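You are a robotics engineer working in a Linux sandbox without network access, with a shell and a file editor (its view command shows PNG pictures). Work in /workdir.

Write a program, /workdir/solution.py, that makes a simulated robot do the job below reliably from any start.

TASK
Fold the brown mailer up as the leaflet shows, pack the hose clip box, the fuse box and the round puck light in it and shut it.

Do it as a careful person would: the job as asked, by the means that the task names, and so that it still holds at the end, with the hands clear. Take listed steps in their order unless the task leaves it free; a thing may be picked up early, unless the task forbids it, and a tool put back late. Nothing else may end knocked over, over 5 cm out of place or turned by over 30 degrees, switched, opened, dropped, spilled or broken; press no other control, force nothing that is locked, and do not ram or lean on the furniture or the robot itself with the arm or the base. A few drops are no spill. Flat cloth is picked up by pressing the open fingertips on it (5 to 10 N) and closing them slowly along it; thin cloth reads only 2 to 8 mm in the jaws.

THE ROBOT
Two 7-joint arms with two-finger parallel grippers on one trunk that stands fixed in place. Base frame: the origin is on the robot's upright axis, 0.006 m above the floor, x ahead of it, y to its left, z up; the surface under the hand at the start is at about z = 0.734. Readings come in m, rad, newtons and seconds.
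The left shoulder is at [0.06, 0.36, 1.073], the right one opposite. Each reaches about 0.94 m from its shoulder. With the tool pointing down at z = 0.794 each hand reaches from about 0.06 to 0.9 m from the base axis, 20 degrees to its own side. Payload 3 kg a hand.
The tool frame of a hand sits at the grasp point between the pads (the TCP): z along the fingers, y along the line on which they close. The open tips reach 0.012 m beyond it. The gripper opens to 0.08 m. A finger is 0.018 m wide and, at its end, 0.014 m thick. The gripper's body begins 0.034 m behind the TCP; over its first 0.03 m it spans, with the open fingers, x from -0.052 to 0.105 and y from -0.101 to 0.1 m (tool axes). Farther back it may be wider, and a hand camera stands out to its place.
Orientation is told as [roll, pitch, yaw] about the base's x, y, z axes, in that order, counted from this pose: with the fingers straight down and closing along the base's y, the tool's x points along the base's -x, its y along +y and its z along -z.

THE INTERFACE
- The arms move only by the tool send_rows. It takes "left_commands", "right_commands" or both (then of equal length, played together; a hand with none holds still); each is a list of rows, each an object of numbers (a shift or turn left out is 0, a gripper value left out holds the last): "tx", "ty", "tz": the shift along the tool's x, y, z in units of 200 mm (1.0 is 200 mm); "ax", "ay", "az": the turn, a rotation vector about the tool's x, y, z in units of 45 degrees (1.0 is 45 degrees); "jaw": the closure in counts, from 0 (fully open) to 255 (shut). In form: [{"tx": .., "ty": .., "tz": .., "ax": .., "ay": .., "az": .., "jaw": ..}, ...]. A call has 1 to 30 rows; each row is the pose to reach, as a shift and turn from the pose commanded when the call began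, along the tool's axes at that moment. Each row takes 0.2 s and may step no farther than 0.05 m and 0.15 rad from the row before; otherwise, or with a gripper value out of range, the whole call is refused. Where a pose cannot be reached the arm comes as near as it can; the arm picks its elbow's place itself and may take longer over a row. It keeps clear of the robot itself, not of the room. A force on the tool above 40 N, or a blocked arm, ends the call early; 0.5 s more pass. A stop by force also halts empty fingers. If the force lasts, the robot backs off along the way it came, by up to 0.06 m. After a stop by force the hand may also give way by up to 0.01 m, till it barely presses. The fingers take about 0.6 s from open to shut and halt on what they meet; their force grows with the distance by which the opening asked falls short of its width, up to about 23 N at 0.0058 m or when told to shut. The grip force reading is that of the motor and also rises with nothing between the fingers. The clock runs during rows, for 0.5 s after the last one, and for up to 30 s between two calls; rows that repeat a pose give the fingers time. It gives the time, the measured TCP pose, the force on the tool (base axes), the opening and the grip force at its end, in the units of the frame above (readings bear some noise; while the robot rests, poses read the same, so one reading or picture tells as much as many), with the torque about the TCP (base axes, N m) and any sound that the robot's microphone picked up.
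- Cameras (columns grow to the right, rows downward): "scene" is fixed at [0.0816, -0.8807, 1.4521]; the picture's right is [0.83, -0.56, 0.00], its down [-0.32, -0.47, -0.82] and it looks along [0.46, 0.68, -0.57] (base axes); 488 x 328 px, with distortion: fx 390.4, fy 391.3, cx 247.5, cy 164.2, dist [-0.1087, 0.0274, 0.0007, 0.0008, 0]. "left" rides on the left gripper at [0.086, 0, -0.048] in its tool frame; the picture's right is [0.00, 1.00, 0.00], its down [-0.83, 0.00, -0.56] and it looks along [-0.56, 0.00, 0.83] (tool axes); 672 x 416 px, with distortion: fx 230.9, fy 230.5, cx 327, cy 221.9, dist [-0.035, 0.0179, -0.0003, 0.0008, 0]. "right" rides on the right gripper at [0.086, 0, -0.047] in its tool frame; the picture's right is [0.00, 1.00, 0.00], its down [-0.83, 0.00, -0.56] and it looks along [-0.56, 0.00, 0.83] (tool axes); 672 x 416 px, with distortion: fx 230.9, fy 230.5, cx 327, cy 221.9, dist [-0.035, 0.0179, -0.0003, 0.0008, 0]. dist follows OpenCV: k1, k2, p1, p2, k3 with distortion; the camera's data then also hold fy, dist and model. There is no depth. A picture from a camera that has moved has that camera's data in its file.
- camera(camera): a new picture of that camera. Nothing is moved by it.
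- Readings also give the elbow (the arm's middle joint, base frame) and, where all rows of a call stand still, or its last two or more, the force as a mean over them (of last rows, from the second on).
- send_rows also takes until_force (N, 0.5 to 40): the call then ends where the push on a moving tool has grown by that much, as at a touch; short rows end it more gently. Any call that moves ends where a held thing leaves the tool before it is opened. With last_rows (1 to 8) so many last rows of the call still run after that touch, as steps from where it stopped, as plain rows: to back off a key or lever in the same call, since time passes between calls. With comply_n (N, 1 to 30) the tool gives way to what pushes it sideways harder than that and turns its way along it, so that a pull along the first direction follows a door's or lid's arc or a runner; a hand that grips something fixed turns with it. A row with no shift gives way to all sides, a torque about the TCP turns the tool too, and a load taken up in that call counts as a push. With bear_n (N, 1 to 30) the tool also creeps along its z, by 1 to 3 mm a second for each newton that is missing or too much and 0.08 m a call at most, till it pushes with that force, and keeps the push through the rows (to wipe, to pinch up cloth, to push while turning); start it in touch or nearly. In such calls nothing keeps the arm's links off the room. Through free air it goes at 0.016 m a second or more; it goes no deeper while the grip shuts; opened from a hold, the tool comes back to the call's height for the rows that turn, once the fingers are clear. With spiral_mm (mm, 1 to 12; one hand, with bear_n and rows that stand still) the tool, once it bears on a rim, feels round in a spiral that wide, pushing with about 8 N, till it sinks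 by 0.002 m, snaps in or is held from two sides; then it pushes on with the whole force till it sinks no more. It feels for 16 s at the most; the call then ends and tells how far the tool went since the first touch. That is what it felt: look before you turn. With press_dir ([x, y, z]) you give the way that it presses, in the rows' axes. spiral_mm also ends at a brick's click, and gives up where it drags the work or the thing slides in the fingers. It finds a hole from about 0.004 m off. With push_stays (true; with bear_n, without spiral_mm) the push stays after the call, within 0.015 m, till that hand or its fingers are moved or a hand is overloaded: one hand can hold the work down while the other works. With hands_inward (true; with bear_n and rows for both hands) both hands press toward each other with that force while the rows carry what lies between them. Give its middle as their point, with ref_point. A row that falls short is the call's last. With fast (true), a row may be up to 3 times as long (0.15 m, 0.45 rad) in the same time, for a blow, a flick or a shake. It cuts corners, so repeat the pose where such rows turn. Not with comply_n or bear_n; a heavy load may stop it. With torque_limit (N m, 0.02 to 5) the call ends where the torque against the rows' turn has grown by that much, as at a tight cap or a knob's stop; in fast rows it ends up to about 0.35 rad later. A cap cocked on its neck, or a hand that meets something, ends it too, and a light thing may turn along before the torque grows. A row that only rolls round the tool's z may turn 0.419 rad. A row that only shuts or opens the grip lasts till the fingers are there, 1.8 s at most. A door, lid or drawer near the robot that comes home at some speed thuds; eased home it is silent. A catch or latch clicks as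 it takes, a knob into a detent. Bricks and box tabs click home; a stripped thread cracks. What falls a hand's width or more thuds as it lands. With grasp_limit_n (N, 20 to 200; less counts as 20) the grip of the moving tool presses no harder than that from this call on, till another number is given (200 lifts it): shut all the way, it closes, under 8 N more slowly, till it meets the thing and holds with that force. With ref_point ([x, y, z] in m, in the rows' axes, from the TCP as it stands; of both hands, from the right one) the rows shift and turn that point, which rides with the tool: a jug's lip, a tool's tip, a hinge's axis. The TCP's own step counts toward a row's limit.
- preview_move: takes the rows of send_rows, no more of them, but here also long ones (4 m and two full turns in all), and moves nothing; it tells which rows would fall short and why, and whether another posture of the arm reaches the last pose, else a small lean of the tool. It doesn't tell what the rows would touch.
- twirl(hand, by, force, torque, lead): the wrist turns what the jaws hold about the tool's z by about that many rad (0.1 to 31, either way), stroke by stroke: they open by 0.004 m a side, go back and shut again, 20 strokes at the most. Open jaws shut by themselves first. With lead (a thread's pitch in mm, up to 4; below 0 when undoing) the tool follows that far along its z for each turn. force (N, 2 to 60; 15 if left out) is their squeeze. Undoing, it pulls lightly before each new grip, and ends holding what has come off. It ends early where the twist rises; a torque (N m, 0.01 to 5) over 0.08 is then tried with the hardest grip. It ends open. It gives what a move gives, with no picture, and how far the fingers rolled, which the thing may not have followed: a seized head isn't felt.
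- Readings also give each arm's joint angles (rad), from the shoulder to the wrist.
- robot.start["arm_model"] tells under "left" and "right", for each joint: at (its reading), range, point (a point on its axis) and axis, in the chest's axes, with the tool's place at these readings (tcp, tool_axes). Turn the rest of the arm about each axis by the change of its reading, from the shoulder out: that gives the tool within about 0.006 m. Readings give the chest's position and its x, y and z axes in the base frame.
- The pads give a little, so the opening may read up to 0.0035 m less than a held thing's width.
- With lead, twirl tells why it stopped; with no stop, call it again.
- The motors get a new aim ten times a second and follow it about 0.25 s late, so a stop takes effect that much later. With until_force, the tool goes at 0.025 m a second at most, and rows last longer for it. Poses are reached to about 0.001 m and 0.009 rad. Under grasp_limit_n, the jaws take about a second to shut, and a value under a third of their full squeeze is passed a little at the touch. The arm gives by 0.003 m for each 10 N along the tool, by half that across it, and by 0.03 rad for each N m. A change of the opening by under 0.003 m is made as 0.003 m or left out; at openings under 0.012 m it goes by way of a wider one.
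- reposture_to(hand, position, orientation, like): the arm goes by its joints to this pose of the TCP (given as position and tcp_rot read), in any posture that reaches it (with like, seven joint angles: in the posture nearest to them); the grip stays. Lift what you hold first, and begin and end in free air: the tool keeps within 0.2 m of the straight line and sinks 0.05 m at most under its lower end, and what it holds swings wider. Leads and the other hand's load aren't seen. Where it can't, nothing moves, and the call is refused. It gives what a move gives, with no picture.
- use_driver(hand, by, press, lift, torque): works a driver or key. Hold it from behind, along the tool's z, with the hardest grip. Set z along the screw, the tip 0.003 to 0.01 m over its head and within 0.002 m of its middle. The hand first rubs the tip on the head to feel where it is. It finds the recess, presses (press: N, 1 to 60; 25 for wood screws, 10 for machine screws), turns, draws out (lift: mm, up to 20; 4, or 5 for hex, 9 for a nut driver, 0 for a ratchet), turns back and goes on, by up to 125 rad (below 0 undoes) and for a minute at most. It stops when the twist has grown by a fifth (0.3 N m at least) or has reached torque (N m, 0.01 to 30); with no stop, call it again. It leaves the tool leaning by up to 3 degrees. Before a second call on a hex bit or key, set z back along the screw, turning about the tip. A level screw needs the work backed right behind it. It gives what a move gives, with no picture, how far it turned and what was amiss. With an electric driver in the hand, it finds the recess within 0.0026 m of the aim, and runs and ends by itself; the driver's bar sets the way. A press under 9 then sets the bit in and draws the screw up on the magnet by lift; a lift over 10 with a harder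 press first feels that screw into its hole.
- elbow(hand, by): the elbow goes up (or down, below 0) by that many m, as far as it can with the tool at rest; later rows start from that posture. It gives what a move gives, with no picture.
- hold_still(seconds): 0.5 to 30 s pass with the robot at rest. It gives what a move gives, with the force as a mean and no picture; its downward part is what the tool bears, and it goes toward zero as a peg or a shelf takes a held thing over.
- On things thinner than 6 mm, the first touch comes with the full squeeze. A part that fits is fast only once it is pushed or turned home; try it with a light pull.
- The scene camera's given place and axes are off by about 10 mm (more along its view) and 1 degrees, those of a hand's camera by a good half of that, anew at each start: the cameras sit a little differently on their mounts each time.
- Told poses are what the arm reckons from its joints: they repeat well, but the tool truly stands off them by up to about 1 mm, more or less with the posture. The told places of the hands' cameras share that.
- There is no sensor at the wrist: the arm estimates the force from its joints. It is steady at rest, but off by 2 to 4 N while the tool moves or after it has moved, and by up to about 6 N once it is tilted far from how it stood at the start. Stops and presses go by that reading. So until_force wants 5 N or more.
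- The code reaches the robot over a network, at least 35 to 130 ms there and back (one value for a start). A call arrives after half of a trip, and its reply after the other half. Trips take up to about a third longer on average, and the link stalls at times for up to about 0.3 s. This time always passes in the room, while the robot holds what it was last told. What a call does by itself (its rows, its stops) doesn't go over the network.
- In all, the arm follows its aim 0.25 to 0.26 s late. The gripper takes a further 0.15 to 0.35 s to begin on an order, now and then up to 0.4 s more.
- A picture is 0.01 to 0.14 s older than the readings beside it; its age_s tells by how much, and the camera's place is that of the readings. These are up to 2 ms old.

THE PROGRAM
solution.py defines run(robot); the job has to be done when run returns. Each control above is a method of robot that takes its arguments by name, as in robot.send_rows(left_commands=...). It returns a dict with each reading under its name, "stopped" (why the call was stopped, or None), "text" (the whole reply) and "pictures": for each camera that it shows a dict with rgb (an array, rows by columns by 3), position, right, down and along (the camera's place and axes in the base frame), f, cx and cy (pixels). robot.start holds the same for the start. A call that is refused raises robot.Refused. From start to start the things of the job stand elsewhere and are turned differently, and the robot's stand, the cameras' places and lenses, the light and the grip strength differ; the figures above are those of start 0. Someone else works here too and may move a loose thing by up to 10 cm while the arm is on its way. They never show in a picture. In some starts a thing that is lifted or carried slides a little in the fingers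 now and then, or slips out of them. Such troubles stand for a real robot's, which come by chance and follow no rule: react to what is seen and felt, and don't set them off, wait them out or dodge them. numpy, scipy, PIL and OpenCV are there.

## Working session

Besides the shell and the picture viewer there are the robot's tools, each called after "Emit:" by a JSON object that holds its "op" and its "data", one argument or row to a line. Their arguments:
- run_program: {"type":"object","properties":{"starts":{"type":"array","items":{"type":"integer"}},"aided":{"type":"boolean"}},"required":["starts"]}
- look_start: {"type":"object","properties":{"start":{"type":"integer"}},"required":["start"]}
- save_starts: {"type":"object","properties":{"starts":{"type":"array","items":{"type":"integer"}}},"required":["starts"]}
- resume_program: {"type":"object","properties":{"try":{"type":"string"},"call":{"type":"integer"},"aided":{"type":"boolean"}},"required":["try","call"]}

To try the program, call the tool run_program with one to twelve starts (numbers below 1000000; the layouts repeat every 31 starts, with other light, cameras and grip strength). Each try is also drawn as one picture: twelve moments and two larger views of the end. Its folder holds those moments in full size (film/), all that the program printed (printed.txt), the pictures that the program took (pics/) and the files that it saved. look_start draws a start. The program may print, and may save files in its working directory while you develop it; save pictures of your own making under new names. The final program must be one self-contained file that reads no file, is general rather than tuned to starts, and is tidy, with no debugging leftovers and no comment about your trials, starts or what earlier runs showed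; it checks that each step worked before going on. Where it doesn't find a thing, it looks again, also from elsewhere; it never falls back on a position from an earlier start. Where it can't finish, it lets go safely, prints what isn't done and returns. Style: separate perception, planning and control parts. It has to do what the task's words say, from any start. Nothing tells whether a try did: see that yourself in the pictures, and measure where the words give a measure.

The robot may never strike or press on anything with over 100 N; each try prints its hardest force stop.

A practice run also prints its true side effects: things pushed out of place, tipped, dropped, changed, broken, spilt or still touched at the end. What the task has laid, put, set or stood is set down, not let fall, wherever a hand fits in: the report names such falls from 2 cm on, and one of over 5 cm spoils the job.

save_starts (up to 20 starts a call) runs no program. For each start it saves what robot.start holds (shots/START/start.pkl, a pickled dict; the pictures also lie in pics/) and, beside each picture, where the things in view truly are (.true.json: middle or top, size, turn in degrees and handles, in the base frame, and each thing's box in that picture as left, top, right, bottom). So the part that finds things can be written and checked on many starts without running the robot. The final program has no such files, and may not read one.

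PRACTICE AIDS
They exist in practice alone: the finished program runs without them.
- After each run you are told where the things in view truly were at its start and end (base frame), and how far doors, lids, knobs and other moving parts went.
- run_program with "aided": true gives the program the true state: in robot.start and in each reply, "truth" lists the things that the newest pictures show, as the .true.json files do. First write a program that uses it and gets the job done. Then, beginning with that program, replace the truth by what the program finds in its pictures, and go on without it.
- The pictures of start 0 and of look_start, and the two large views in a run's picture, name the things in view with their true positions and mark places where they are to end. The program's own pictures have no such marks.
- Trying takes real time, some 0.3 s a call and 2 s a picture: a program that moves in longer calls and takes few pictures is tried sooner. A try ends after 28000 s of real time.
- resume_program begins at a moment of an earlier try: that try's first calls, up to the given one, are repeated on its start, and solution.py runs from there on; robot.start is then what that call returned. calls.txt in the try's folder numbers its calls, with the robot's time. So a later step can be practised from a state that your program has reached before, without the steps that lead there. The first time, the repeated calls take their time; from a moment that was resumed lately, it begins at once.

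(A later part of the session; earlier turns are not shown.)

```bash
cd /workdir && cat src/c_planning.py src/d_control.py
```

```text
# ======================================================================================================
# Planning: where to work, and the hands' paths (in the mailer's frame, for its left side)
# ======================================================================================================

CRUISE = 340  # a height that clears the raised lid and the leaflet
SHOULDER = {hand: vec(60, 360 * sign) for hand, sign in SIGN.items()}


def short(value, wanted):
    return np.maximum(wanted - value, 0)


def rim(points, spacing=30):
    """Points all round the convex hull of these, as seen from above."""
    ring = cv2.convexHull(np.float32(np.asarray(points)[:, :2]))[:, 0]
    sides = [np.linspace(a, b, int(np.linalg.norm(b - a) / spacing) + 1, endpoint=False)
             for a, b in zip(ring, np.roll(ring, -1, axis=0))]
    return np.pad(np.vstack(sides), ((0, 0), (0, 1)))


def spread_over(places, points):
    """The points of the mailer's frame in the base frame, for each place (x, y, yaw) of the mailer."""
    points, (x, y, yaw) = np.asarray(points, float), np.asarray(places, float).T[:, :, None]
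    c, s = np.cos(np.radians(yaw)), np.sin(np.radians(yaw))
    return np.stack([x + c * points[:, 0] - s * points[:, 1], y + s * points[:, 0] + c * points[:, 1]], -1)


def place_of(state):
    return vec(state["x"], state["y"], wrap(state["yaw"]))


def card_plan(state):
    """The outlines of the mailer's panels in its own frame."""
    return [rim(solid) for solid in mailer_solids({**state, "x": 0, "y": 0, "yaw": 0})]


class Site(namedtuple("Site", "home leeway wrists rests hands tips")):
    """What a step asks of the mailer's place: the best one (x, y, yaw) and how far off it may be, where the
    wrists have to reach, what must lie on the table, and the room for the hands and for their tips."""

    def cost(self, table, places):
        cost = 10 * (((places - self.home) / self.leeway) ** 2).sum(1)
        for hand, *spot in self.wrists:
            reach = np.linalg.norm(spread_over(places, [spot])[:, 0] - SHOULDER[hand], axis=1)
            cost += 3 * (short(reach, 335) + short(795, reach))
        cost += 3 * short(Table.read(table.inside, spread_over(places, self.rests)).min(1), 12)
        return cost + 5 * short(Table.read(table.room, spread_over(places, rim(self.hands))).min(1), 20)

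    def choose(self, table, present=None):
        """The place to work at: the present one if it is about as good as the best."""
        offsets = list(itertools.product(range(-100, 101, 10), range(-140, 281, 20), range(-20, 21, 5)))
        places = self.home + np.array(offsets, float)
        costs = self.cost(table, places)
        if present is not None and self.cost(table, present[None])[0] < costs.min() + 15:
            return present
        return places[costs.argmin()]

    def mirrored(self):
        def flip(points):
            return [(u, -v) for u, v in points]
        wrists = [(OTHER[hand], u, -v) for hand, u, v in self.wrists]
        return Site(self.home, self.leeway, wrists, flip(self.rests), flip(self.hands), flip(self.tips))


FRONT_SITE = Site((470, 20, 0), (60, 50, 6), [], [(-150, -30), (-150, 30), (30, -125), (30, 125)],
                  [(-60, 250), (60, 250), (230, 152), (319, 88), (319, -88), (230, -152), (60, -250), (-60, -250)],
                  rectangle(-260, 0, -105, 105))
BACK_SITE = Site((450, 40, 0), (40, 70, 8), [(LEFT, 315, 20), (RIGHT, 0, -250)], [(-63, -224), (-30, 100)],
                 [(-100, -340), (20, -340), (105, -250), (300, -100), (450, -30), (450, 90), (60, 250)],
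                 rectangle(300, 365, 0, 70))
LEFT_SITE = Site((540, 0, 0), (40, 70, 6), [(LEFT, -31, 301), (RIGHT, -65, -130)], [(-64, -100), (-45, 275)],
                 [(-60, -250), (60, -250), (170, -150), (290, 40), (170, 350), (0, 405), (-60, 405)],
                 rectangle(-45, 90, 100, 350))
SIDE_SITE = {LEFT: LEFT_SITE, RIGHT: LEFT_SITE.mirrored()}
BOX_SITE = Site((540, 0, 0), (40, 70, 6), [(LEFT, 70, 0), (RIGHT, 70, 0)], rectangle(-64, 64, -103, 103),
                [(-60, -370), (30, -370), (150, -260), (150, 260), (30, 370), (-60, 370)], rectangle(-64, 64, -103, 103))
SHUT_SITE = Site((510, -10, 90), (40, 60, 6), [(LEFT, 300, 0), (RIGHT, 110, 0)], rectangle(-85, 85, -103, 103),
                 [(-190, -70), (-190, 110), (340, 105), (340, -105), (-64, -105)], rectangle(-85, 260, -103, 103))
SITES = (FRONT_SITE, BACK_SITE, *SIDE_SITE.values(), BOX_SITE, SHUT_SITE)
HUB = (20, 0)  # round this point of the blank, card reaches at least 135 mm in all directions


def plan_slide(table, state, goal):
    """Places (x, y, yaw) by which the mailer gets to the goal, on the table and clear of the leaflet."""
    start, card = place_of(state), np.vstack(card_plan(state))
    least = min(25, Table.read(table.room, spread_over([start, goal], card)).min() - 2)
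    best = (np.inf, None)
    for total in {wrap(goal[2] - start[2] + bias) - bias for bias in (-40, 40)}:
        end = vec(goal[0], goal[1], start[2] + total)
        for dx, dy, part in itertools.product(range(-80, 121, 40), range(-80, 201, 40), (0, 0.5, 1)):
            via = vec(*((start + end)[:2] / 2 + (dx, dy)), start[2] + part * total)
            lengths = [np.linalg.norm((via - other) * (1, 1, 2.3)) for other in (start, end)]
            route = np.vstack([np.linspace(start, via, int(lengths[0] / 15) + 1, endpoint=False),
                               np.linspace(via, end, int(lengths[1] / 15) + 2)])
            swept = spread_over(route, card)
            lacking = (short(Table.read(table.room, swept).min(), least) + short(swept[..., 0].min(), 200) / 3
                       + short(Table.read(table.inside, spread_over(route, [HUB])).min(), 100) / 3)
            best = min(best, (sum(lengths) + 20 * lacking, route), key=lambda option: option[0])
    return best[1]


def zone_of(state, route, site):
    """The cells that the card sweeps along the route, and the fingertips at its end."""
    shapes = [shape for panel in card_plan(state) for shape in spread_over(route, panel)]
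    return Table.paint([*shapes, *spread_over(route[-1:], site.tips)]) > 0


def parking_place(table, zone, spot, neighbours, hand):
    """The nearest free place on the table, outside the zone."""
    grid = Table.GRID[..., :2]
    reach = np.linalg.norm(grid - SHOULDER[hand], axis=-1)
    lacking = (2 * short(Table.distances(~zone), 70) + 3 * short(table.inside, 65) + short(table.room, 115)
               + short(reach, 350) + short(730, reach)
               + sum(short(np.linalg.norm(grid - other, axis=-1), 115) for other in neighbours))
    return grid.reshape(-1, 2)[(np.linalg.norm(grid - spot, axis=-1) + 20 * lacking).argmin()]


def grip_yaw(table, mailer, thing, state, neighbours, hand):
    """The hand's yaw for taking a thing across its width, with the most room for body and fingers."""
    raised = [solid for solid in mailer_solids(mailer) if solid[:, 2].max() > mailer["z"] + 40]
    from_walls = Table.distances(Table.paint(raised) == 0)
    easy = -20 * SIGN[hand]

    def cost(yaw):
        place = [(state["x"], state["y"], yaw)]
        body, fingers = spread_over(place, rim(HAND_PLAN)), spread_over(place, [(0, -45), (0, 45)])
        lacking = short(Table.read(table.room, body).min(), 5) + short(Table.read(from_walls, body).min(), 15)
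        lacking += sum(short(np.linalg.norm(fingers - other, axis=-1).min(), 58) for other in neighbours)
        return 10 * lacking + abs(yaw - easy)

    yaws = range(-240, 241, 20) if thing.round else [wrap(state["yaw"], 180) + extra for extra in (-180, 0, 180)]
    return min((yaw for yaw in yaws if -190 < yaw * SIGN[hand] < 65), key=cost)


def detour(table, start, end):
    """A point between two others, drawn back toward the robot as far as the hand needs to pass the leaflet."""
    def cost(via):
        line = np.vstack([np.linspace(start, via, 10), np.linspace(via, end, 10)])
        return short(Table.read(table.room, line), 130).sum() + np.linalg.norm(via - (start + end) / 2)
    return min(((start + end) / 2 - (back, 0) for back in (0, 40, 80)), key=cost)


def spine(back, lid, tuck, along):
    """(u, z) of the outer face, this far along back wall, lid and tuck when their creases are so bent."""
    point, angle = vec(64, CARD / 2), 0
    for length, bend in ((68, back), (124.7, lid), (np.inf, tuck)):
        angle += bend
        point = point + min(along, length) * heading(angle)
        along -= length
        if along <= 0:
            break
    return point + CARD / 2 * heading(angle - 90)


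def flank(outer, top, inner, along):
    """(v, z) of the inner wall's outer face, this far along it, when the side's creases are so bent."""
    point = vec(103.4, CARD / 2) + 67.9 * heading(outer) + 6.7 * heading(outer + top)
    return point + along * heading(outer + top + inner) + CARD / 2 * heading(outer + top + inner - 90)


class FrontWall:
    """A fingertip's outer edge, set by angle and radius about the front crease."""

    SPOT = (0, OPEN / 2 + FINGER, TIP)
    HOLD = Pose((32, -68, 21), attitude(180, -20), OPEN)

    @classmethod
    def at(cls, angle, radius, v=-20, rise=0):
        out, up = radius * heading(angle)
        return put(cls.SPOT, (-64 - out, v, up + rise), attitude(-90), OPEN)

    @classmethod
    def lift(cls):
        return [cls.at(a, 61.5 + a / 25) for a in range(3, 46, 3)]

    @classmethod
    def overfold(cls):
        return ([cls.at(a, 67, 92, -15) for a in range(20, 91, 10)]
                + [cls.at(a, 54, 92, 2) for a in np.linspace(100, 148, 6)])

    @classmethod
    def leave(cls):
        return [cls.at(a, 58, 92, 2) for a in range(140, 89, -10)] + [Pose((-150, 92, 72)), Pose((-150, 110, 130))]


class BackWall:
    """Back wall, lid and tuck are raised as one, by a fingertip behind the slightly bent tuck."""

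    SPOT = (0, -FINGER, TIP)
    HOLD_LID = Pose((190, -55, 21), attitude(90, 0, 8), OPEN)
    HOLD_SIDE = Pose((0, -215, 21), attitude(90, 0, 10), OPEN)

    @staticmethod
    def at(point, v=20, lean=8, gap=0):
        return put((0, -FINGER - gap / 2, TIP), (point[0], v, max(point[1], 0)), attitude(-90, lean), gap)

    @classmethod
    def tuck_edge(cls, angle, radius, rise=0):
        return cls.at((256.7, rise) + radius * heading(angle), v=55)

    @classmethod
    def take_up(cls):
        return [cls.at(np.maximum(spine(0, 0, tuck, 255) - (2, 17.5), 1.5)) for tuck in (18, 23, 28, 32)]

    @classmethod
    def raise_up(cls):
        def low(angle):
            flex = min(angle, 22)
            return cls.at(spine(angle, 0.72 * flex, 32 - 0.2 * flex, 255) - (2, 17.5))
        return ([low(a) for a in (1, 2, 3, *range(4, 23, 2), *range(25, 51, 5))]
                + [cls.at(spine(a, 15.8, 24, 235), lean=max(0, 18 - a / 5)) for a in range(55, 101, 5)]
                + [cls.over(a, 235, 0) for a in range(105, 136, 5)])

    @classmethod
    def over(cls, angle, along, gap=OPEN):
        lid, tuck = 4 + 11 * max(along - 68, 0) / along, 20 + max(along - 193, 0) / 5.25
        return cls.at(spine(angle, lid, tuck, along) + (0, 0.5), lean=0, gap=gap)

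    @classmethod
    def slide_down(cls):
        return [cls.over(135, d) for d in (200, 185, 150)] + [cls.over(136, d) for d in (120, 90, 70, 54)]

    @classmethod
    def nudge(cls, angle, load=0):
        return cls.at(spine(angle, 9 * load, 21 + 5 * load, 232), v=50, lean=0)


def fork(bend, back, hinge, table):
    """A flap on the upright back wall or lid, led round between the slightly open fingers."""
    yaw, lean_u, lean_v, radius, height, gap = (np.interp(bend, table[0], row) for row in table[1:])
    (c, s), (across, up) = heading(bend), heading(back)
    depth = radius * s - CARD / 2 * c
    point = (64 + height * across - depth * up, hinge + radius * c + CARD / 2 * s, CARD / 2 + height * up + depth * across)
    return put((-9, gap / 2, TIP), point, attitude(yaw, max(0, lean_u - 0.8 * (88 - back)), lean_v), gap)


def back_ear(bend, back):
    return fork(bend, back, 100, [[-10, 20, 40, 55, 70, 90, 110, 150],
                                  [-96, -85, -70, -50, -28, -5, 0, 0],
                                  [1, 1, 1, 3, 5, 8, 12, 19],
                                  [-25, -25, -22, -18, -12, -8, -6, -6],
                                  [46, 46, 46, 46, 44, 42, 42, 43],
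                                  [21, 21, 27, 33, 41, 46, 47, 47],
                                  [64, 45, 26, 26, 26, 26, 26, 26]])


def wing(bend):
    return fork(bend, 89, 92, [[-10, 20, 40, 55, 70, 90, 110, 135, 162],
                               [-96, -85, -70, -50, -28, -5, 0, 0, 0],
                               [-1, -1, -1, 1, 4, 7, 12, 18, 29],
                               [-28, -28, -26, -22, -15, -8, -6, -6, -6],
                               [48, 48, 48, 48, 48, 48, 48, 48, 49],
                               [144, 144, 148, 152, 154, 154, 152, 148, 144],
                               [40, 32, 24, 24, 24, 24, 24, 24, 24]])


def front_ear(bend):
    """The shut fingers behind the front ear: with one corner up to 90 degrees, then with the other."""
    radius, (c, s) = np.interp(bend, [0, 90, 90.1, 130], [46, 55, 38, 48]), heading(bend)
    point = (-64 + radius * s - CARD / 2 * c, 100 + radius * c + CARD / 2 * s, 42)
    return put((-9 if bend <= 90 else 9, -FINGER, TIP), point, attitude(0, 0, -5), 0)


class SideWall:
    """The inner wall is bent up first; a fingertip on it then rolls the whole side over the ears."""

    GAP = 56
    SPOT = (0, -GAP / 2 - FINGER, TIP)

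    @classmethod
    def at(cls, point, u=-31):
        return put(cls.SPOT, (u, point[0], max(point[1], 0)), attitude(), cls.GAP)

    @classmethod
    def edge(cls, angle, radius, rise=0):
        return cls.at((175, rise) + radius * heading(angle))

    @classmethod
    def face(cls, outer, top, inner, along):
        return cls.at(flank(outer, top, inner, along), u=-12)

    @staticmethod
    def astride(gap, v=None, z=42):
        return Pose((-12, min(100, 105 - gap / 2) if v is None else v, z), attitude(), gap)


class Lid:
    """The hand that bends the tuck and steers it in behind the front wall, and the one that backs the box."""

    CREASE = 192.7  # the tuck's crease, along back wall and lid

    @staticmethod
    def point(lid, tuck, along, rise=0):
        u, z = spine(89.5, lid, tuck, along)
        return vec(u, 0, z + rise)

    @classmethod
    def palm(cls, tuck, rise=0):
        return put((0, -29, -34), cls.point(0, tuck, 255, rise), attitude(-90, max(0, tuck - 85)), OPEN)

    @classmethod
    def front_tip(cls, lid, tuck, lean=-10, gap=OPEN, rise=0):
        outer = FINGER if lid + tuck - lean < 90 else 0
        target = cls.point(lid, tuck, cls.CREASE + 35 + outer, rise)
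        return put((0, -gap / 2 - outer, TIP), target, attitude(-90, lean), gap)

    @classmethod
    def both_tips(cls, lid, tuck):
        front, rear = cls.point(lid, tuck, cls.CREASE + 35), cls.point(lid, tuck, cls.CREASE - 38)
        du, _, dz = rear - front
        return put((0, 0, TIP), (front + rear) / 2, attitude(-90, math.degrees(math.atan2(dz, du))), math.hypot(du, dz))

    @classmethod
    def rear_tip(cls, lid, lean, gap=58):
        return put((0, gap / 2, TIP), cls.point(lid, 0, cls.CREASE - 38), attitude(-90, lean), gap)

    @staticmethod
    def backstop(u, z=45):
        return put((-9, 0, TIP), (u, 0, z), attitude(180, -38), OPEN)


GRIP_HEIGHT = 10  # of the fingertips over a thing's bottom
# Each thing's place across the box, and the lean with which the hand's body fits between the side walls.
SLOTS = {HOSE_CLIPS: (-50, -15), PUCK: (49, 15), FUSES: (-3, 0)}


def slot_pose(thing):
    v, lean = SLOTS[thing]
    upright, tilted = abs(heading(lean))
    z = CARD + 1 + GRIP_HEIGHT * upright + thing.width / 2 * tilted if lean else 26.5
    return put((0, 0, TIP), (0, v, z), attitude(0, 0, lean), None)


# ======================================================================================================
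# Control: waypoints to rows
# ======================================================================================================


class Setback(Exception):
    """Something did not go as planned."""


class Link:
    """The robot's interface, in mm and with poses in the base frame."""

    def __init__(self, robot):
        self.robot, self.reply = robot, robot.start
        self.aim = {side: self.pose(side) for side in HANDS}
        self.clicks = 0

    def pose(self, side):
        axes = Rotation.from_euler("xyz", self.reply[f"{side}_tcp_rot"]).as_matrix() @ FINGERS_DOWN
        return Pose(1000 * vec(*self.reply[f"{side}_position"]), axes, 1000 * self.reply[f"{side}_finger_gap"])

    def take(self, reply):
        self.reply = reply
        self.clicks += str(reply.get("heard", "")).count("click")

    def settle(self, side):
        """Count further moves from where the hand is measured to be."""
        self.aim[side] = self.pose(side)

    def view(self, side, mount):
        return View(side, self.robot.camera(camera=side)["pictures"][side], mount, finger_solids(self.pose(side)))

    def wait(self, seconds):
        self.take(self.robot.hold_still(seconds=seconds))

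    def right_elbow(self, side):
        """Bring the elbow back up, a little outside the line from shoulder to hand."""
        joints = self.reply[f"{side}_joint angles"]
        x, y = self.pose(side).place[:2] - SHOULDER[side]
        swing = -SIGN[side] * math.atan2(y, x) - 0.25
        if abs(joints[0] - swing) < 0.15:
            return
        try:
            self.take(self.robot.reposture_to(
                hand=side, position=list(self.reply[f"{side}_position"]), orientation=list(self.reply[f"{side}_tcp_rot"]),
                like=[swing, float(joints[1]), 0.25, *map(float, joints[3:])]))
            self.settle(side)
        except self.robot.Refused:
            pass

    def _steps(self, paths, step):
        """Cut the hands' paths, leg by leg together, into poses a row apart."""
        last, steps = {side: self.aim[side] for side in paths}, {side: [] for side in paths}
        for leg in zip(*paths.values()):
            ends = {side: Pose(last[side].place if end.place is None else end.place,
                               last[side].axes if end.axes is None else end.axes, end.gap) for side, end in zip(paths, leg)}
            turns = {side: Rotation.from_matrix(last[side].axes.T @ ends[side].axes).as_rotvec() for side in paths}
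            count = max(max(np.linalg.norm(ends[side].place - last[side].place) / step,
                            np.linalg.norm(turns[side]) / 0.14, 1) for side in paths)
            for side, part in itertools.product(paths, np.linspace(0, 1, math.ceil(count) + 1)[1:]):
                place = last[side].place + part * (ends[side].place - last[side].place)
                axes = last[side].axes @ Rotation.from_rotvec(part * turns[side]).as_matrix()
                steps[side].append(Pose(place, axes, ends[side].gap))
            last = ends
        return steps

    def _row(self, side, pose):
        start = self.aim[side]
        shift = (pose.place - start.place) @ start.axes / 200
        twist = Rotation.from_matrix(start.axes.T @ pose.axes).as_rotvec() / math.radians(45)
        row = dict(zip(("tx", "ty", "tz", "ax", "ay", "az"), map(float, (*shift, *twist))))
        return row if pose.gap is None else {**row, "jaw": float(np.clip(255 * (1 - pose.gap / OPEN), 0, 255))}

    def play(self, paths, step=40, rest=0, **options):
        """Follow the paths at step mm a row. Gives None, or why it ended early: "touch" or "lost"."""
        steps = {side: poses + poses[-1:] * rest for side, poses in self._steps(paths, step).items()}
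        for first in range(0, len(next(iter(steps.values()))), 30):
            batch = {side: poses[first:first + 30] for side, poses in steps.items()}
            rows = {f"{side}_commands": [self._row(side, pose) for pose in poses] for side, poses in batch.items()}
            try:
                self.take(self.robot.send_rows(**rows, **options))
            except self.robot.Refused as refusal:
                raise Setback(f"a move was refused: {refusal}") from refusal
            stopped = self.reply["stopped"]
            astray = any(np.linalg.norm(self.pose(side).place - poses[-1].place) > 20 for side, poses in batch.items())
            for side, poses in batch.items():
                self.aim[side] = self.pose(side) if stopped or astray else poses[-1]
            if stopped and "held thing" in stopped:
                return "lost"
            if stopped and "as was asked" in stopped:
                return "touch"
            if stopped or astray:
                raise Setback(stopped or "a hand fell short of its aim")
        return None


class Hand:
    """One hand, led in a frame on the table. Mirrored, the right hand follows paths planned for the left."""

    def __init__(self, link, side, frame, mirrored=False):
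        self.link, self.side, self.frame = link, side, frame
        self.flip = MIRROR if mirrored else np.eye(3)
        self.level = 0  # by how much the table is felt to lie higher, where the hand works

    def to_base(self, pose):
        place = None if pose.place is None else self.frame.outward(self.flip @ pose.place + (0, 0, self.level))
        return Pose(place, None if pose.axes is None else self.frame.axes @ self.flip @ pose.axes @ self.flip, pose.gap)

    def from_base(self, pose):
        place = self.flip @ self.frame.inward(pose.place) - (0, 0, self.level)
        return Pose(place, self.flip @ self.frame.axes.T @ pose.axes @ self.flip, pose.gap)

    @property
    def pose(self):
        return self.from_base(self.link.pose(self.side))

    @property
    def aim(self):
        return self.from_base(self.link.aim[self.side])

    def follow(self, path, step, **options):
        return self.link.play({self.side: [self.to_base(pose) for pose in path]}, step, **options)

    def travel(self, *path, step=40):
        """Move through free air."""
        self.follow(path, step, rest=1)
        self.link.settle(self.side)

    def cruise_path(self, pose):
        """Base-frame waypoints at cruising height to above the pose, turning the way the wrist can."""
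        def yaw(axes):
            middle = -82 * SIGN[self.side]
            return middle + wrap(math.degrees(math.atan2(-axes[1, 0], -axes[0, 0])) - middle)
        start, end = self.link.aim[self.side], self.to_base(pose._replace(place=(*pose.place[:2], CRUISE)))
        halfway = vec(*(0.7 * start.place + 0.3 * end.place)[:2], end.place[2])
        return [Pose(halfway, attitude((yaw(start.axes) + yaw(end.axes)) / 2), pose.gap), end]

    def approach(self, *path):
        """From cruising height, come down from straight above the first waypoint."""
        self.travel(*map(self.from_base, self.cruise_path(path[0])), *path)

    def rise(self, height, step=15):
        self.follow([Pose(self.aim.place + (0, 0, height))], step)
        self.link.settle(self.side)

    def creep(self, *path, force=10):
        """Move slowly where nothing should be in the way."""
        if self.follow(path, 5, until_force=force) == "touch":
            raise Setback(f"the {self.side} hand met something")

    def set_gap(self, gap, rest=4, **options):
        self.follow([Pose(gap=gap)], 1, rest=rest, **options)

    def bear(self, force, rest=10, **options):
        self.follow([Pose()], 1, rest=rest, bear_n=force, **options)
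        self.link.settle(self.side)

    def bear_down(self, force):
        """Keep pressing straight down while the other hand works."""
        self.bear(force, push_stays=True, press_dir=[float(part) for part in -self.link.aim[self.side].axes[2]])

    def feel_level(self, spot, depth=10):
        """Go down till a spot of the fingers touches, and give its height."""
        if self.follow([Pose(self.aim.place - (0, 0, depth))], 0.7, until_force=5) != "touch":
            raise Setback(f"the {self.side} hand felt no table")
        return (self.pose.place + self.pose.axes @ spot)[2]

    def find_table(self, spot):
        level = self.feel_level(spot)
        if level > 2.8:
            raise Setback(f"the {self.side} hand touched down above the table")
        self.level += level
```

```bash
cd /workdir && wc src/e_job.py && head -c 29000 src/e_job.py
```

```text
  498  2422 24765 src/e_job.py
# ======================================================================================================
# The job: each step is looked at, done, and looked at again
# ======================================================================================================

TRIES = 4
# creases: the angles that the step aims at; done: whether what was last seen and heard is good enough.
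Step = namedtuple("Step", "name site act creases done")


class Job:
    def __init__(self, robot):
        self.link, self.scene = Link(robot), Scene()
        self.views = []  # the latest look from above

    def steps(self):
        steps = [
            Step("raise the front wall", FRONT_SITE, self.raise_front_wall, {"front wall": 85},
                 lambda: self.bent("front wall", 72)),
            Step("ease the tuck's crease", BACK_SITE, self.ease_tuck, {"tuck": 20}, lambda: self.bent("tuck", 13)),
            Step("raise the back wall", BACK_SITE, self.raise_back_wall, {"back wall": 86, "lid": 0, "tuck": 21},
                 lambda: self.bent("back wall", 62)),
        ]
        for side in HANDS:
            ears = {f"{side} back ear": 88, f"{side} front ear": 88}
            walls = {f"{side} outer wall": 90, f"{side} wall top": 89, f"{side} inner wall": 91}
            steps += [
                Step(f"fold in the {side} ears", SIDE_SITE[side], partial(self.fold_ears, side), {**ears, "back wall": 80},
                     lambda ears=ears: all(self.bent(ear, 75) for ear in ears)),
                Step("set the back wall upright", SIDE_SITE[side], partial(self.nudge_back_wall, side), {"back wall": 86},
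                     lambda: self.bent("back wall", 80)),
                Step(f"roll in the {side} wall", SIDE_SITE[side], partial(self.roll_side, side, walls), walls,
                     lambda side=side: side in self.scene.latched and self.bent(f"{side} outer wall", 82)),
            ]
        steps += [Step(f"pack the {thing.name}", BOX_SITE, partial(self.pack, thing), {}, partial(self.is_packed, thing))
                  for thing in THINGS]
        steps += [Step(f"fold the {side} wing", BOX_SITE, partial(self.fold_wing, side), {f"{side} wing": 92, "tuck": 14},
                       partial(self.bent, f"{side} wing", 84)) for side in HANDS]
        return steps + [
            Step("fold the tuck", SHUT_SITE, self.fold_tuck, {"tuck": 52}, lambda: self.bent("tuck", 40)),
            Step("shut the lid", SHUT_SITE, self.shut_lid, {"lid": 90, "tuck": 90}, lambda: self.bent("lid", 86)),
        ]

    def bent(self, crease, least):
        return self.scene.mailer[crease] >= least

    def perform(self, step):
        for _ in range(TRIES):
            if step.done():
                return
            try:
                self.bring_to(step.site)
                step.act()
            except Setback as setback:
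                print(f"While trying to {step.name}: {setback}")
            self.look(step.creases)
        if not step.done():
            raise Setback(f"could not {step.name}")

    # ---- Hands ----

    def hands(self, worker=LEFT):
        """The working hand and its helper, in the mailer's frame."""
        frame = Frame.of(self.scene.mailer)
        return [Hand(self.link, side, frame, mirrored=worker == RIGHT) for side in (worker, OTHER[worker])]

    def table_hand(self, side):
        """A hand in the base frame, with heights counted from the table."""
        return Hand(self.link, side, Frame(z=self.scene.mailer["z"] if self.scene.mailer else TABLE_HEIGHT))

    def move_pair(self, x, y, apart_by, yaw, lean):
        """Both hands at cruising height, on either side of a point and turned alike."""
        x, y = np.clip(x, 440, 560), np.clip(y, -100, 100)
        self.link.play({side: self.table_hand(side).cruise_path(Pose((x, y + s * apart_by / 2), attitude(s * yaw, lean), OPEN))
                        for side, s in SIGN.items()}, rest=2)
        for side in HANDS:
            self.link.settle(side)

    def standby_pose(self, side):
        s = SIGN[side]
        extra = np.clip(s * self.scene.mailer["y"], 0, 200) if self.scene.mailer else 0
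        return Pose((520, s * (310 + extra), CRUISE), attitude(-50 * s, -10), OPEN)

    def stand_by(self):
        """Both hands from over the mailer to their own sides, with the elbows up."""
        self.link.play({side: [self.table_hand(side).to_base(self.standby_pose(side))] for side in HANDS})
        for side in HANDS:
            self.link.right_elbow(side)

    def withdraw(self):
        """Let go and take the hands up and aside, the higher one first."""
        for hand in sorted(map(self.table_hand, HANDS), key=lambda hand: -hand.pose.place[2]):
            for _ in range(TRIES):
                try:
                    if hand.pose.place[2] < CRUISE - 30:
                        hand.follow([Pose(hand.aim.place + (0, 0, 9), gap=max(hand.pose.gap, 45))], 9, rest=2)
                        hand.travel(Pose((*hand.aim.place[:2], CRUISE)), step=30)
                        hand.approach(self.standby_pose(hand.side))
                    break
                except Setback as setback:
                    print(f"While withdrawing: {setback}")

    # ---- Looking ----

    def view(self, side):
        return self.link.view(side, self.scene.mounts[side])

    def view_pair(self, *pose):
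        self.move_pair(*pose)
        return [self.view(side) for side in HANDS]

    def survey(self):
        """Find the blank, feel the table's height, and work out how the cameras sit and where there is room."""
        self.link.play({side: [Pose(vec(*self.link.aim[side].place[:2], TABLE_HEIGHT + CRUISE))] for side in HANDS})
        for x in (500, 560, 450, 500):
            views = self.view_pair(x, 0, 560, 0, 15) + self.view_pair(x, 0, 560, 0, -20)
            if not self.scene.find_blank(views):
                continue
            hub = spread_over([place_of(self.scene.mailer)], [HUB])[0, 0]
            self.stand_by()
            hand = self.table_hand(LEFT if hub[1] > 0 else RIGHT)
            hand.approach(Pose((*hub, 35), attitude(-45 * SIGN[hand.side]), 0))
            self.scene.mailer["z"] += hand.feel_level((0, 0, TIP), 40) - CARD
            self.withdraw()
            for pose in ((*hub, 440, -160, 0), (*hub, 400, -90, 0), (*hub, 300, 0, -25)):
                views += self.view_pair(*pose)
            if self.scene.calibrate(views, self.scene.mailer, 0.1):
                self.scene.table, self.views = Table(views, self.scene.mailer), views[-2:]
                return
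        raise Setback("could not find the flat mailer")

    def look(self, hoped=None):
        """Take the hands off and find the mailer from above."""
        self.withdraw()
        x, y, _ = place_of(self.scene.mailer)
        x += -50 if self.bent("back wall", 45) else 50
        for pose in ((x, y, 300, 0, -25), (x, y, 440, -70, 0), (500, 0, 560, 0, -20)):
            self.views = self.view_pair(*pose)
            if self.scene.locate_mailer(self.views, hoped):
                return
        raise Setback("lost sight of the mailer")

    def confirm(self, side):
        """See with a hand that stands by that the mailer still lies where it was."""
        known = self.scene.mailer
        found = self.scene.locate_mailer([self.view(side)])
        seen, self.scene.mailer = self.scene.mailer, known
        if found and apart(known, seen) > 8:
            raise Setback("the mailer has moved")

    def things_on_table(self):
        seen = {thing: self.scene.locate_thing(thing, self.views) for thing in THINGS}
        return {thing: state for thing, state in seen.items() if state and not self.in_box(state)}

    def in_box(self, state):
        u, v, _ = Frame.of(self.scene.mailer).inward(Frame.of(state).origin)
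        return abs(u) < 55 and abs(v) < 90

    def is_packed(self, thing):
        state = self.scene.locate_thing(thing, self.views, CARD)
        return bool(state) and self.in_box(state)

    def search(self, thing):
        state = self.scene.locate_thing(thing, self.views)
        for pose in ((480, 0, 800, 0, -25), (560, 0, 700, 0, 0), (560, 0, 400, -90, 0)):
            state = state or self.scene.locate_thing(thing, self.view_pair(*pose))
        if not state:
            raise Setback(f"the {thing.name} is not to be seen")
        return state

    # ---- Holding and moving the mailer ----

    def pin(self, helper, pose):
        """Press the flat card on the table."""
        helper.approach(pose._replace(place=vec(*pose.place) + (0, 0, 30)))
        helper.creep(pose)
        helper.bear(20, push_stays=True)
        self.confirm(OTHER[helper.side])

    def grip_card(self, helper, above, path):
        helper.approach(*above)
        helper.creep(*path)
        helper.set_gap(0, grasp_limit_n=200)
        if not 1.5 < helper.pose.gap < 6:
            raise Setback("the grip missed the card")
        self.confirm(OTHER[helper.side])

    def grip_front_wall(self, helper, v=78, lean=-20):
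        axes, top = attitude(-90, 0, lean), -65 - 40 * heading(self.scene.mailer["front wall"])[0]
        self.grip_card(helper, [Pose((-90, v - lean, 135), axes, 50), Pose((top, v - 0.7 * lean, 95))], [Pose((-65, v, 54))])

    @staticmethod
    def leave_front_wall(helper):
        helper.follow([Pose(helper.aim.place + (0, 0, 9), gap=45)], 9, rest=3)
        helper.travel(Pose(helper.aim.place + (0, 0, 50)), Pose(helper.aim.place + (-30, 0, 80)), step=20)

    def bring_to(self, site):
        """Slide the mailer to where the step can be done, after setting aside what lies in the way."""
        table = self.scene.table
        for _ in range(14):
            mailer = self.scene.mailer
            present = place_of(mailer)
            goal = site.choose(table, present)
            route = present[None] if goal is present else plan_slide(table, mailer, goal)
            zone = zone_of(mailer, route, site)
            clearance = Table.distances(~zone)
            in_the_way = [thing for thing, state in self.things_on_table().items()
                          if Table.read(clearance, rim(thing.solids(state)[0], 10)).min() < 12]
            self.stand_by()
            if in_the_way:
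                self.set_aside(in_the_way[0], zone, SITES[SITES.index(site):])
            elif goal is present:
                return
            elif self.bent("front wall", 60):
                self.slide_by_wall(route)
            else:
                self.slide_flat(route)
            self.look()
        raise Setback("the mailer did not get to its place")

    def slide_flat(self, route):
        """Both hands press on the blank and take it along the route, as far as a sixth of a turn."""
        route = route[abs(route[:, 2] - route[0, 2]) <= 62]
        across = -(route[0, 2] + route[-1, 2]) / 2
        spots = {side: Pose((*(HUB + 130 * heading(across + 90 * s)), TIP + CARD), attitude(across - 90 * s), 0)
                 for side, s in SIGN.items()}

        def paths(places, rise=0):
            frames = [Frame(*place, self.scene.mailer["z"] + rise) for place in places]
            return {side: [Hand(self.link, side, frame).to_base(spot) for frame in frames] for side, spot in spots.items()}

        self.link.play(paths(route[:1], CRUISE - 20))
        self.link.play(paths(route[:1], 30))
        if self.link.play(paths(route[:1], 4), 5, until_force=10):
            raise Setback("something lies on the blank")
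        self.link.play({side: [Pose()] for side in HANDS}, rest=8, bear_n=10)
        for first in range(0, len(route), 12):
            for side in HANDS:
                self.link.settle(side)
            self.link.play(paths(route[first:first + 12]), 12, bear_n=10)

    def slide_by_wall(self, route):
        turning = abs(route[-1, 2] - route[0, 2]) > 30 or route[0, 2] > 45
        side = LEFT if turning or route[:, 1].mean() > 0 else RIGHT
        hand = self.hands(side)[0]
        self.grip_front_wall(hand, 25, 0)
        grip = hand.aim._replace(gap=None)
        path = [Hand(self.link, side, Frame(*place, self.scene.mailer["z"]), side == RIGHT).to_base(grip) for place in route]
        if self.link.play({side: path}, 10):
            raise Setback("the mailer slipped from the fingers")
        hand.frame = Frame(*route[-1], self.scene.mailer["z"])
        self.leave_front_wall(hand)

    # ---- Folding the box ----

    def raise_front_wall(self):
        worker, helper = self.hands(LEFT if self.scene.mailer["y"] < 25 else RIGHT)
        self.pin(helper, FrontWall.HOLD)
        worker.approach(Pose((-150, 170, 260), attitude(-45), OPEN), FrontWall.at(0, 77, rise=110), FrontWall.at(0, 77, rise=30))
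        worker.creep(FrontWall.at(0, 77, rise=5))
        worker.find_table(FrontWall.SPOT)
        if not self.bent("front wall", 15):
            worker.follow([FrontWall.at(0, 61.5)], 1.2)
            worker.follow(FrontWall.lift() + [FrontWall.at(40, 80)], 4)
        worker.follow([FrontWall.at(8, 80, 92), FrontWall.at(15, 67, 92, -15)], 30)
        worker.follow(FrontWall.overfold(), 10)
        self.link.wait(6)
        worker.follow(FrontWall.leave(), 15)

    def ease_tuck(self):
        worker, helper = self.hands()
        self.pin(helper, BackWall.HOLD_LID)
        worker.travel(Pose((250, 240, 150), attitude(-90), 0), BackWall.at((328, 80), 150), BackWall.tuck_edge(0, 71, 30))
        worker.creep(BackWall.tuck_edge(0, 71, 5))
        worker.find_table(BackWall.SPOT)
        worker.follow([BackWall.tuck_edge(0, 57)], 1.5)
        worker.follow([BackWall.tuck_edge(a, 57) for a in range(3, 52, 3)] + [BackWall.tuck_edge(40, 80)], 4)
        worker.travel(Pose((300, 200, 150)), Pose((200, 260, 200)))

    def raise_back_wall(self):
        worker, helper = self.hands()
        self.pin(helper, BackWall.HOLD_SIDE)
        worker.travel(Pose((250, 240, 280), attitude(-90), 0), BackWall.at((326, 100), 100), BackWall.at((326, 30)))
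        worker.creep(BackWall.at((324, 1.5)))
        worker.follow(BackWall.take_up(), 3)
        worker.follow(BackWall.raise_up(), 12)
        worker.follow([BackWall.over(135, 235, gap) for gap in range(10, 81, 10)], 3)
        worker.follow(BackWall.slide_down(), 8)
        worker.follow([BackWall.over(a, 54) for a in (140, 144, 149)], 3)
        self.link.wait(6)
        worker.follow([Pose((120, 20, 70)), Pose((200, 20, 150))], 15)

    def nudge_back_wall(self, side):
        worker, helper = self.hands(side)
        self.grip_front_wall(self.hands(helper.side)[0])
        helper.bear_down(15)
        behind = BackWall.nudge(self.scene.mailer["back wall"] - 10)
        worker.approach(behind)
        worker.follow([BackWall.nudge(80, 0.6), BackWall.nudge(93, 1), BackWall.nudge(70)], 12)
        worker.travel(Pose((190, 40, 300)))

    def fold_ears(self, side):
        worker, helper = self.hands(side)
        self.grip_front_wall(self.hands(helper.side)[0])
        helper.bear_down(15)
        if not self.bent(f"{side} back ear", 75):
            # Until one side is latched, the push on the ear tips the back wall outward.
            back = self.scene.mailer["back wall"]
            tipped = [88] * 3 if self.scene.latched else [back - 2, min(back, 76), min(back, 66)]
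            start = back_ear(-19, tipped[0])
            worker.approach(start._replace(place=start.place + (-40, 90, 90)), Pose(start.place + (0, 50, 0)))
            worker.creep(start)
            worker.follow([back_ear(a, np.interp(a, [0, 90, 150], tipped)) for a in range(-10, 151, 10)], 12)
            self.link.wait(5)
            worker.follow([back_ear(a, tipped[-1]) for a in (130, 110, 90, 80)], 15)
            worker.rise(40)
            worker.travel(Pose((-20, 130, 110), attitude(), 0))
        else:
            worker.approach(Pose((-60, 170, 110), attitude(), 0))
        if not self.bent(f"{side} front ear", 75):
            start = front_ear(-25)
            worker.travel(Pose(start.place + (0, 0, 40)))
            worker.creep(start)
            worker.follow([front_ear(a) for a in (*range(-20, 91, 10), *range(92, 153, 10))], 12)
            self.link.wait(5)
            worker.follow([front_ear(a) for a in (140, 120, 100, 92, 90, 75)], 15)

    def roll_side(self, side, walls):
        worker, helper = self.hands(side)
        self.grip_front_wall(self.hands(helper.side)[0])
        helper.bear_down(15)
        worker.approach(SideWall.at((259, 30)))
        worker.creep(SideWall.at((259, 5)))
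        worker.find_table(SideWall.SPOT)
        if not self.bent(f"{side} inner wall", 12):
            worker.follow([SideWall.edge(0, 67)], 1.5)
            worker.follow([SideWall.edge(a, 67 + a / 25) for a in range(3, 49, 3)], 4)
            worker.follow([SideWall.at(point) for point in ((240, 42), (254, 25), (254, 1))], 12)
        worker.follow([SideWall.edge(a, 69, -8) for a in range(8, 71, 6)], 8)
        worker.follow([SideWall.face(0, 8, a, along) for a, along in ((70, 60), (78, 54), (86, 47))], 6)
        worker.follow([SideWall.face(a, 9, 84, 47) for a in (*range(5, 46, 8), *range(50, 91, 8))], 12)
        worker.follow([SideWall.face(90, 10, a, along) for a, along in ((95, 49), (105, 52), (115, 55), (124, 57))], 8)
        worker.follow([SideWall.astride(gap, z=43) for gap in (44, 38, 32, 26, 20, 14)], 40, rest=3)
        if self.latch(worker):
            self.scene.latched.add(side)
            self.scene.mailer.update(walls)
        worker.set_gap(44)
        worker.rise(70)
        worker.travel(Pose((-30, 220, 170)))

    def latch(self, worker):
        """Square the wall's top under the palm, squeeze the tabs over their slots and press till they click."""
        before = self.link.clicks
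        for _ in range(3):
            worker.follow([SideWall.astride(38, 99)], 40, rest=3)
            worker.bear(27, 20)
            worker.rise(13)
            if self.link.clicks >= before + 2:
                return True
            worker.follow([SideWall.astride(gap) for gap in (26, 18, 12, 0)], 40, rest=3)
            worker.set_gap(9.6, 5)
            worker.bear(22, 12)
            worker.set_gap(34)
            worker.bear(26, 12)
            worker.rise(16)
            if self.link.clicks >= before + 2:
                return True
        return False

    # ---- Packing ----

    def pick(self, thing, state):
        """Take a thing off the table; gives the hand, a little above where the thing lay."""
        hand = self.table_hand(LEFT if state["y"] > self.scene.mailer["y"] else RIGHT)
        neighbours = [place_of(seen)[:2] for other, seen in self.things_on_table().items() if other != thing]

        def above(height):
            yaw = grip_yaw(self.scene.table, self.scene.mailer, thing, state, neighbours, hand.side)
            return Pose((state["x"], state["y"], height), attitude(yaw), OPEN)

        hover = above(120)
        hand.approach(hover)
        state = self.scene.locate_thing(thing, [self.view(hand.side)])
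        if not state or np.linalg.norm(place_of(state)[:2] - hover.place[:2]) > 15:
            raise Setback(f"the {thing.name} is no longer where it was")
        yaw = math.degrees(math.atan2(-hover.axes[1, 0], -hover.axes[0, 0]))
        axes = attitude(yaw if thing.round else yaw + wrap(state["yaw"] - yaw, 180))
        hand.travel(Pose((state["x"], state["y"], 45), axes, thing.width + 24))
        hand.creep(Pose((state["x"], state["y"], TIP + GRIP_HEIGHT)), force=7)
        hand.set_gap(0, 1, grasp_limit_n=20)
        if not self.holds(hand, thing):
            hand.set_gap(OPEN)
            raise Setback(f"the grip missed the {thing.name}")
        return hand

    @staticmethod
    def holds(hand, thing):
        return -8 < hand.pose.gap - thing.width < 3

    def carry(self, hand, thing, path, step=20, **options):
        ended = hand.follow(path, step, **options)
        if ended == "lost" or not self.holds(hand, thing):
            raise Setback(f"the {thing.name} slipped from the fingers")
        return ended

    def set_aside(self, thing, zone, sites):
        """Move a thing out of the zone, and clear of where the later steps will be done."""
        table, mailer, things = self.scene.table, self.scene.mailer, self.things_on_table()
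        for site in sites:
            zone = zone | zone_of(mailer, site.choose(table)[None], site)
        hand = self.pick(thing, things.pop(thing))
        start = hand.aim.place
        spot = parking_place(table, zone, start[:2], [place_of(state)[:2] for state in things.values()], hand.side)
        self.carry(hand, thing, [Pose((*point, start[2] + 23)) for point in (start[:2], detour(table, start[:2], spot), spot)])
        self.carry(hand, thing, [Pose((*spot, start[2] + 0.5))], 4, until_force=7)
        hand.set_gap(thing.width + 24)

    def pack(self, thing):
        state = self.search(thing)
        self.stand_by()
        picker = self.pick(thing, state)
        origin, frame = picker.aim._replace(gap=None), Frame.of(self.scene.mailer)
        hand, slot = Hand(self.link, picker.side, frame), slot_pose(thing)
        gate = Pose((-15, 240 * SIGN[hand.side], 105), attitude())
        via = detour(self.scene.table, origin.place[:2], hand.to_base(gate).place[:2])
        way = [Pose((*origin.place[:2], 50), origin.axes), Pose((*via, 70))]
        try:
            self.carry(picker, thing, way)
            self.carry(hand, thing, [gate])
            self.confirm(OTHER[hand.side])
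        except Setback:
            if self.holds(picker, thing):
                self.carry(picker, thing, way[::-1])
                self.carry(picker, thing, [origin], 4, until_force=7)
                picker.set_gap(OPEN)
            raise
        above = vec(slot.place[0] - 8, 0.9 * slot.place[1], 110)
        self.carry(hand, thing, [Pose(above, slot.axes)])
        self.link.settle(hand.side)
        hand.follow([slot], 5, until_force=8)
        hand.follow([Pose(hand.aim.place - (0, 2 * np.sign(SLOTS[thing][1]), 0), gap=thing.width + 7)], 5, rest=3)
        hand.travel(Pose(above + (-5, 0, 20), attitude()), step=15)
        hand.travel(Pose(above + (-40, 0, 60)))

    # ---- Shutting ----

    def fold_wing(self, side):
        worker, helper = self.hands(side)
        axes = attitude(-90, 0, -28)
        self.grip_card(self.hands(helper.side)[0], [Pose((40, 200, 280), axes, 60), Pose((55, 130, 250))],
                       [Pose((55, 73, 226)), Pose((68, 73, 226), gap=30)])
        helper.bear_down(11)
        start = wing(-19)
        worker.approach(start._replace(place=start.place + (-20, 90, 60)), Pose(start.place + (0, 50, 20)))
        worker.creep(start)
        worker.follow([wing(a) for a in (*range(-10, 91, 10), *np.linspace(100, 162, 7))], 12)
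        self.link.wait(5)
        worker.follow([wing(a) for a in (140, 120, 100, 90, 80)], 15)
        worker.travel(Pose(wing(80).place + (-45, 0, 20)), Pose((-40, 250, 240)))

    def fold_tuck(self):
        worker = self.hands()[1]
        now = self.scene.mailer["tuck"]
        worker.approach(Lid.palm(now, 25))
        worker.follow([Lid.palm(now, 3)] + [Lid.palm(a) for a in np.arange(now + 4, 41, 4)], 4)
        worker.follow([Lid.palm(a) for a in range(45, 106, 10)], 10)
        worker.follow([Lid.palm(a) for a in range(95, 44, -10)] + [Lid.palm(50, 60)], 15)

    def shut_lid(self):
        helper, worker = self.hands()
        helper.approach(Lid.backstop(245, 115))
        worker.approach(Lid.front_tip(0, 50, rise=20))
        swing = [(0, 50), (2, 65), (5, 80), (10, 90), (16, 95), (22, 95), (28, 90), (34, 85),
                 (40, 82, -3, 72), (45, 78, 4, 66), (50, 75, 12, 60)]
        worker.follow([Lid.front_tip(*stage) for stage in swing], 8)
        helper.travel(Lid.backstop(110), Lid.backstop(85), step=20)
        helper.follow([Lid.backstop(65.8)], 3)
        worker.follow([Lid.front_tip(50, tuck, 14, gap) for tuck, gap in ((85, 56), (95, 52), (105, 48), (113, 44))], 4, rest=2)
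        worker.follow([Lid.both_tips(lid, tuck) for lid, tuck in ((55, 113), (60, 113), (65, 113), (71, 110))], 5)
        worker.follow([Lid.rear_tip(71, lean, gap) for lean, gap in ((24, 48), (16, 54), (8, 58))], 3, rest=2)
        helper.travel(Lid.backstop(200, 100))
        worker.follow([Lid.rear_tip(80, 3), Lid.rear_tip(88, -3), Lid.rear_tip(91, -3)], 3, until_force=15)
        worker.bear(12)
        self.link.wait(6)
        worker.rise(40)


def run(robot):
    job = Job(robot)
    steps = job.steps()
    try:
        job.survey()
        while steps:
            job.perform(steps[0])
            steps.pop(0)
        print("The mailer is folded, packed and shut.")
    except Setback as setback:
        print(f"Stopped: {setback}. Not done: {', '.join(step.name for step in steps)}.")
    job.withdraw()
```

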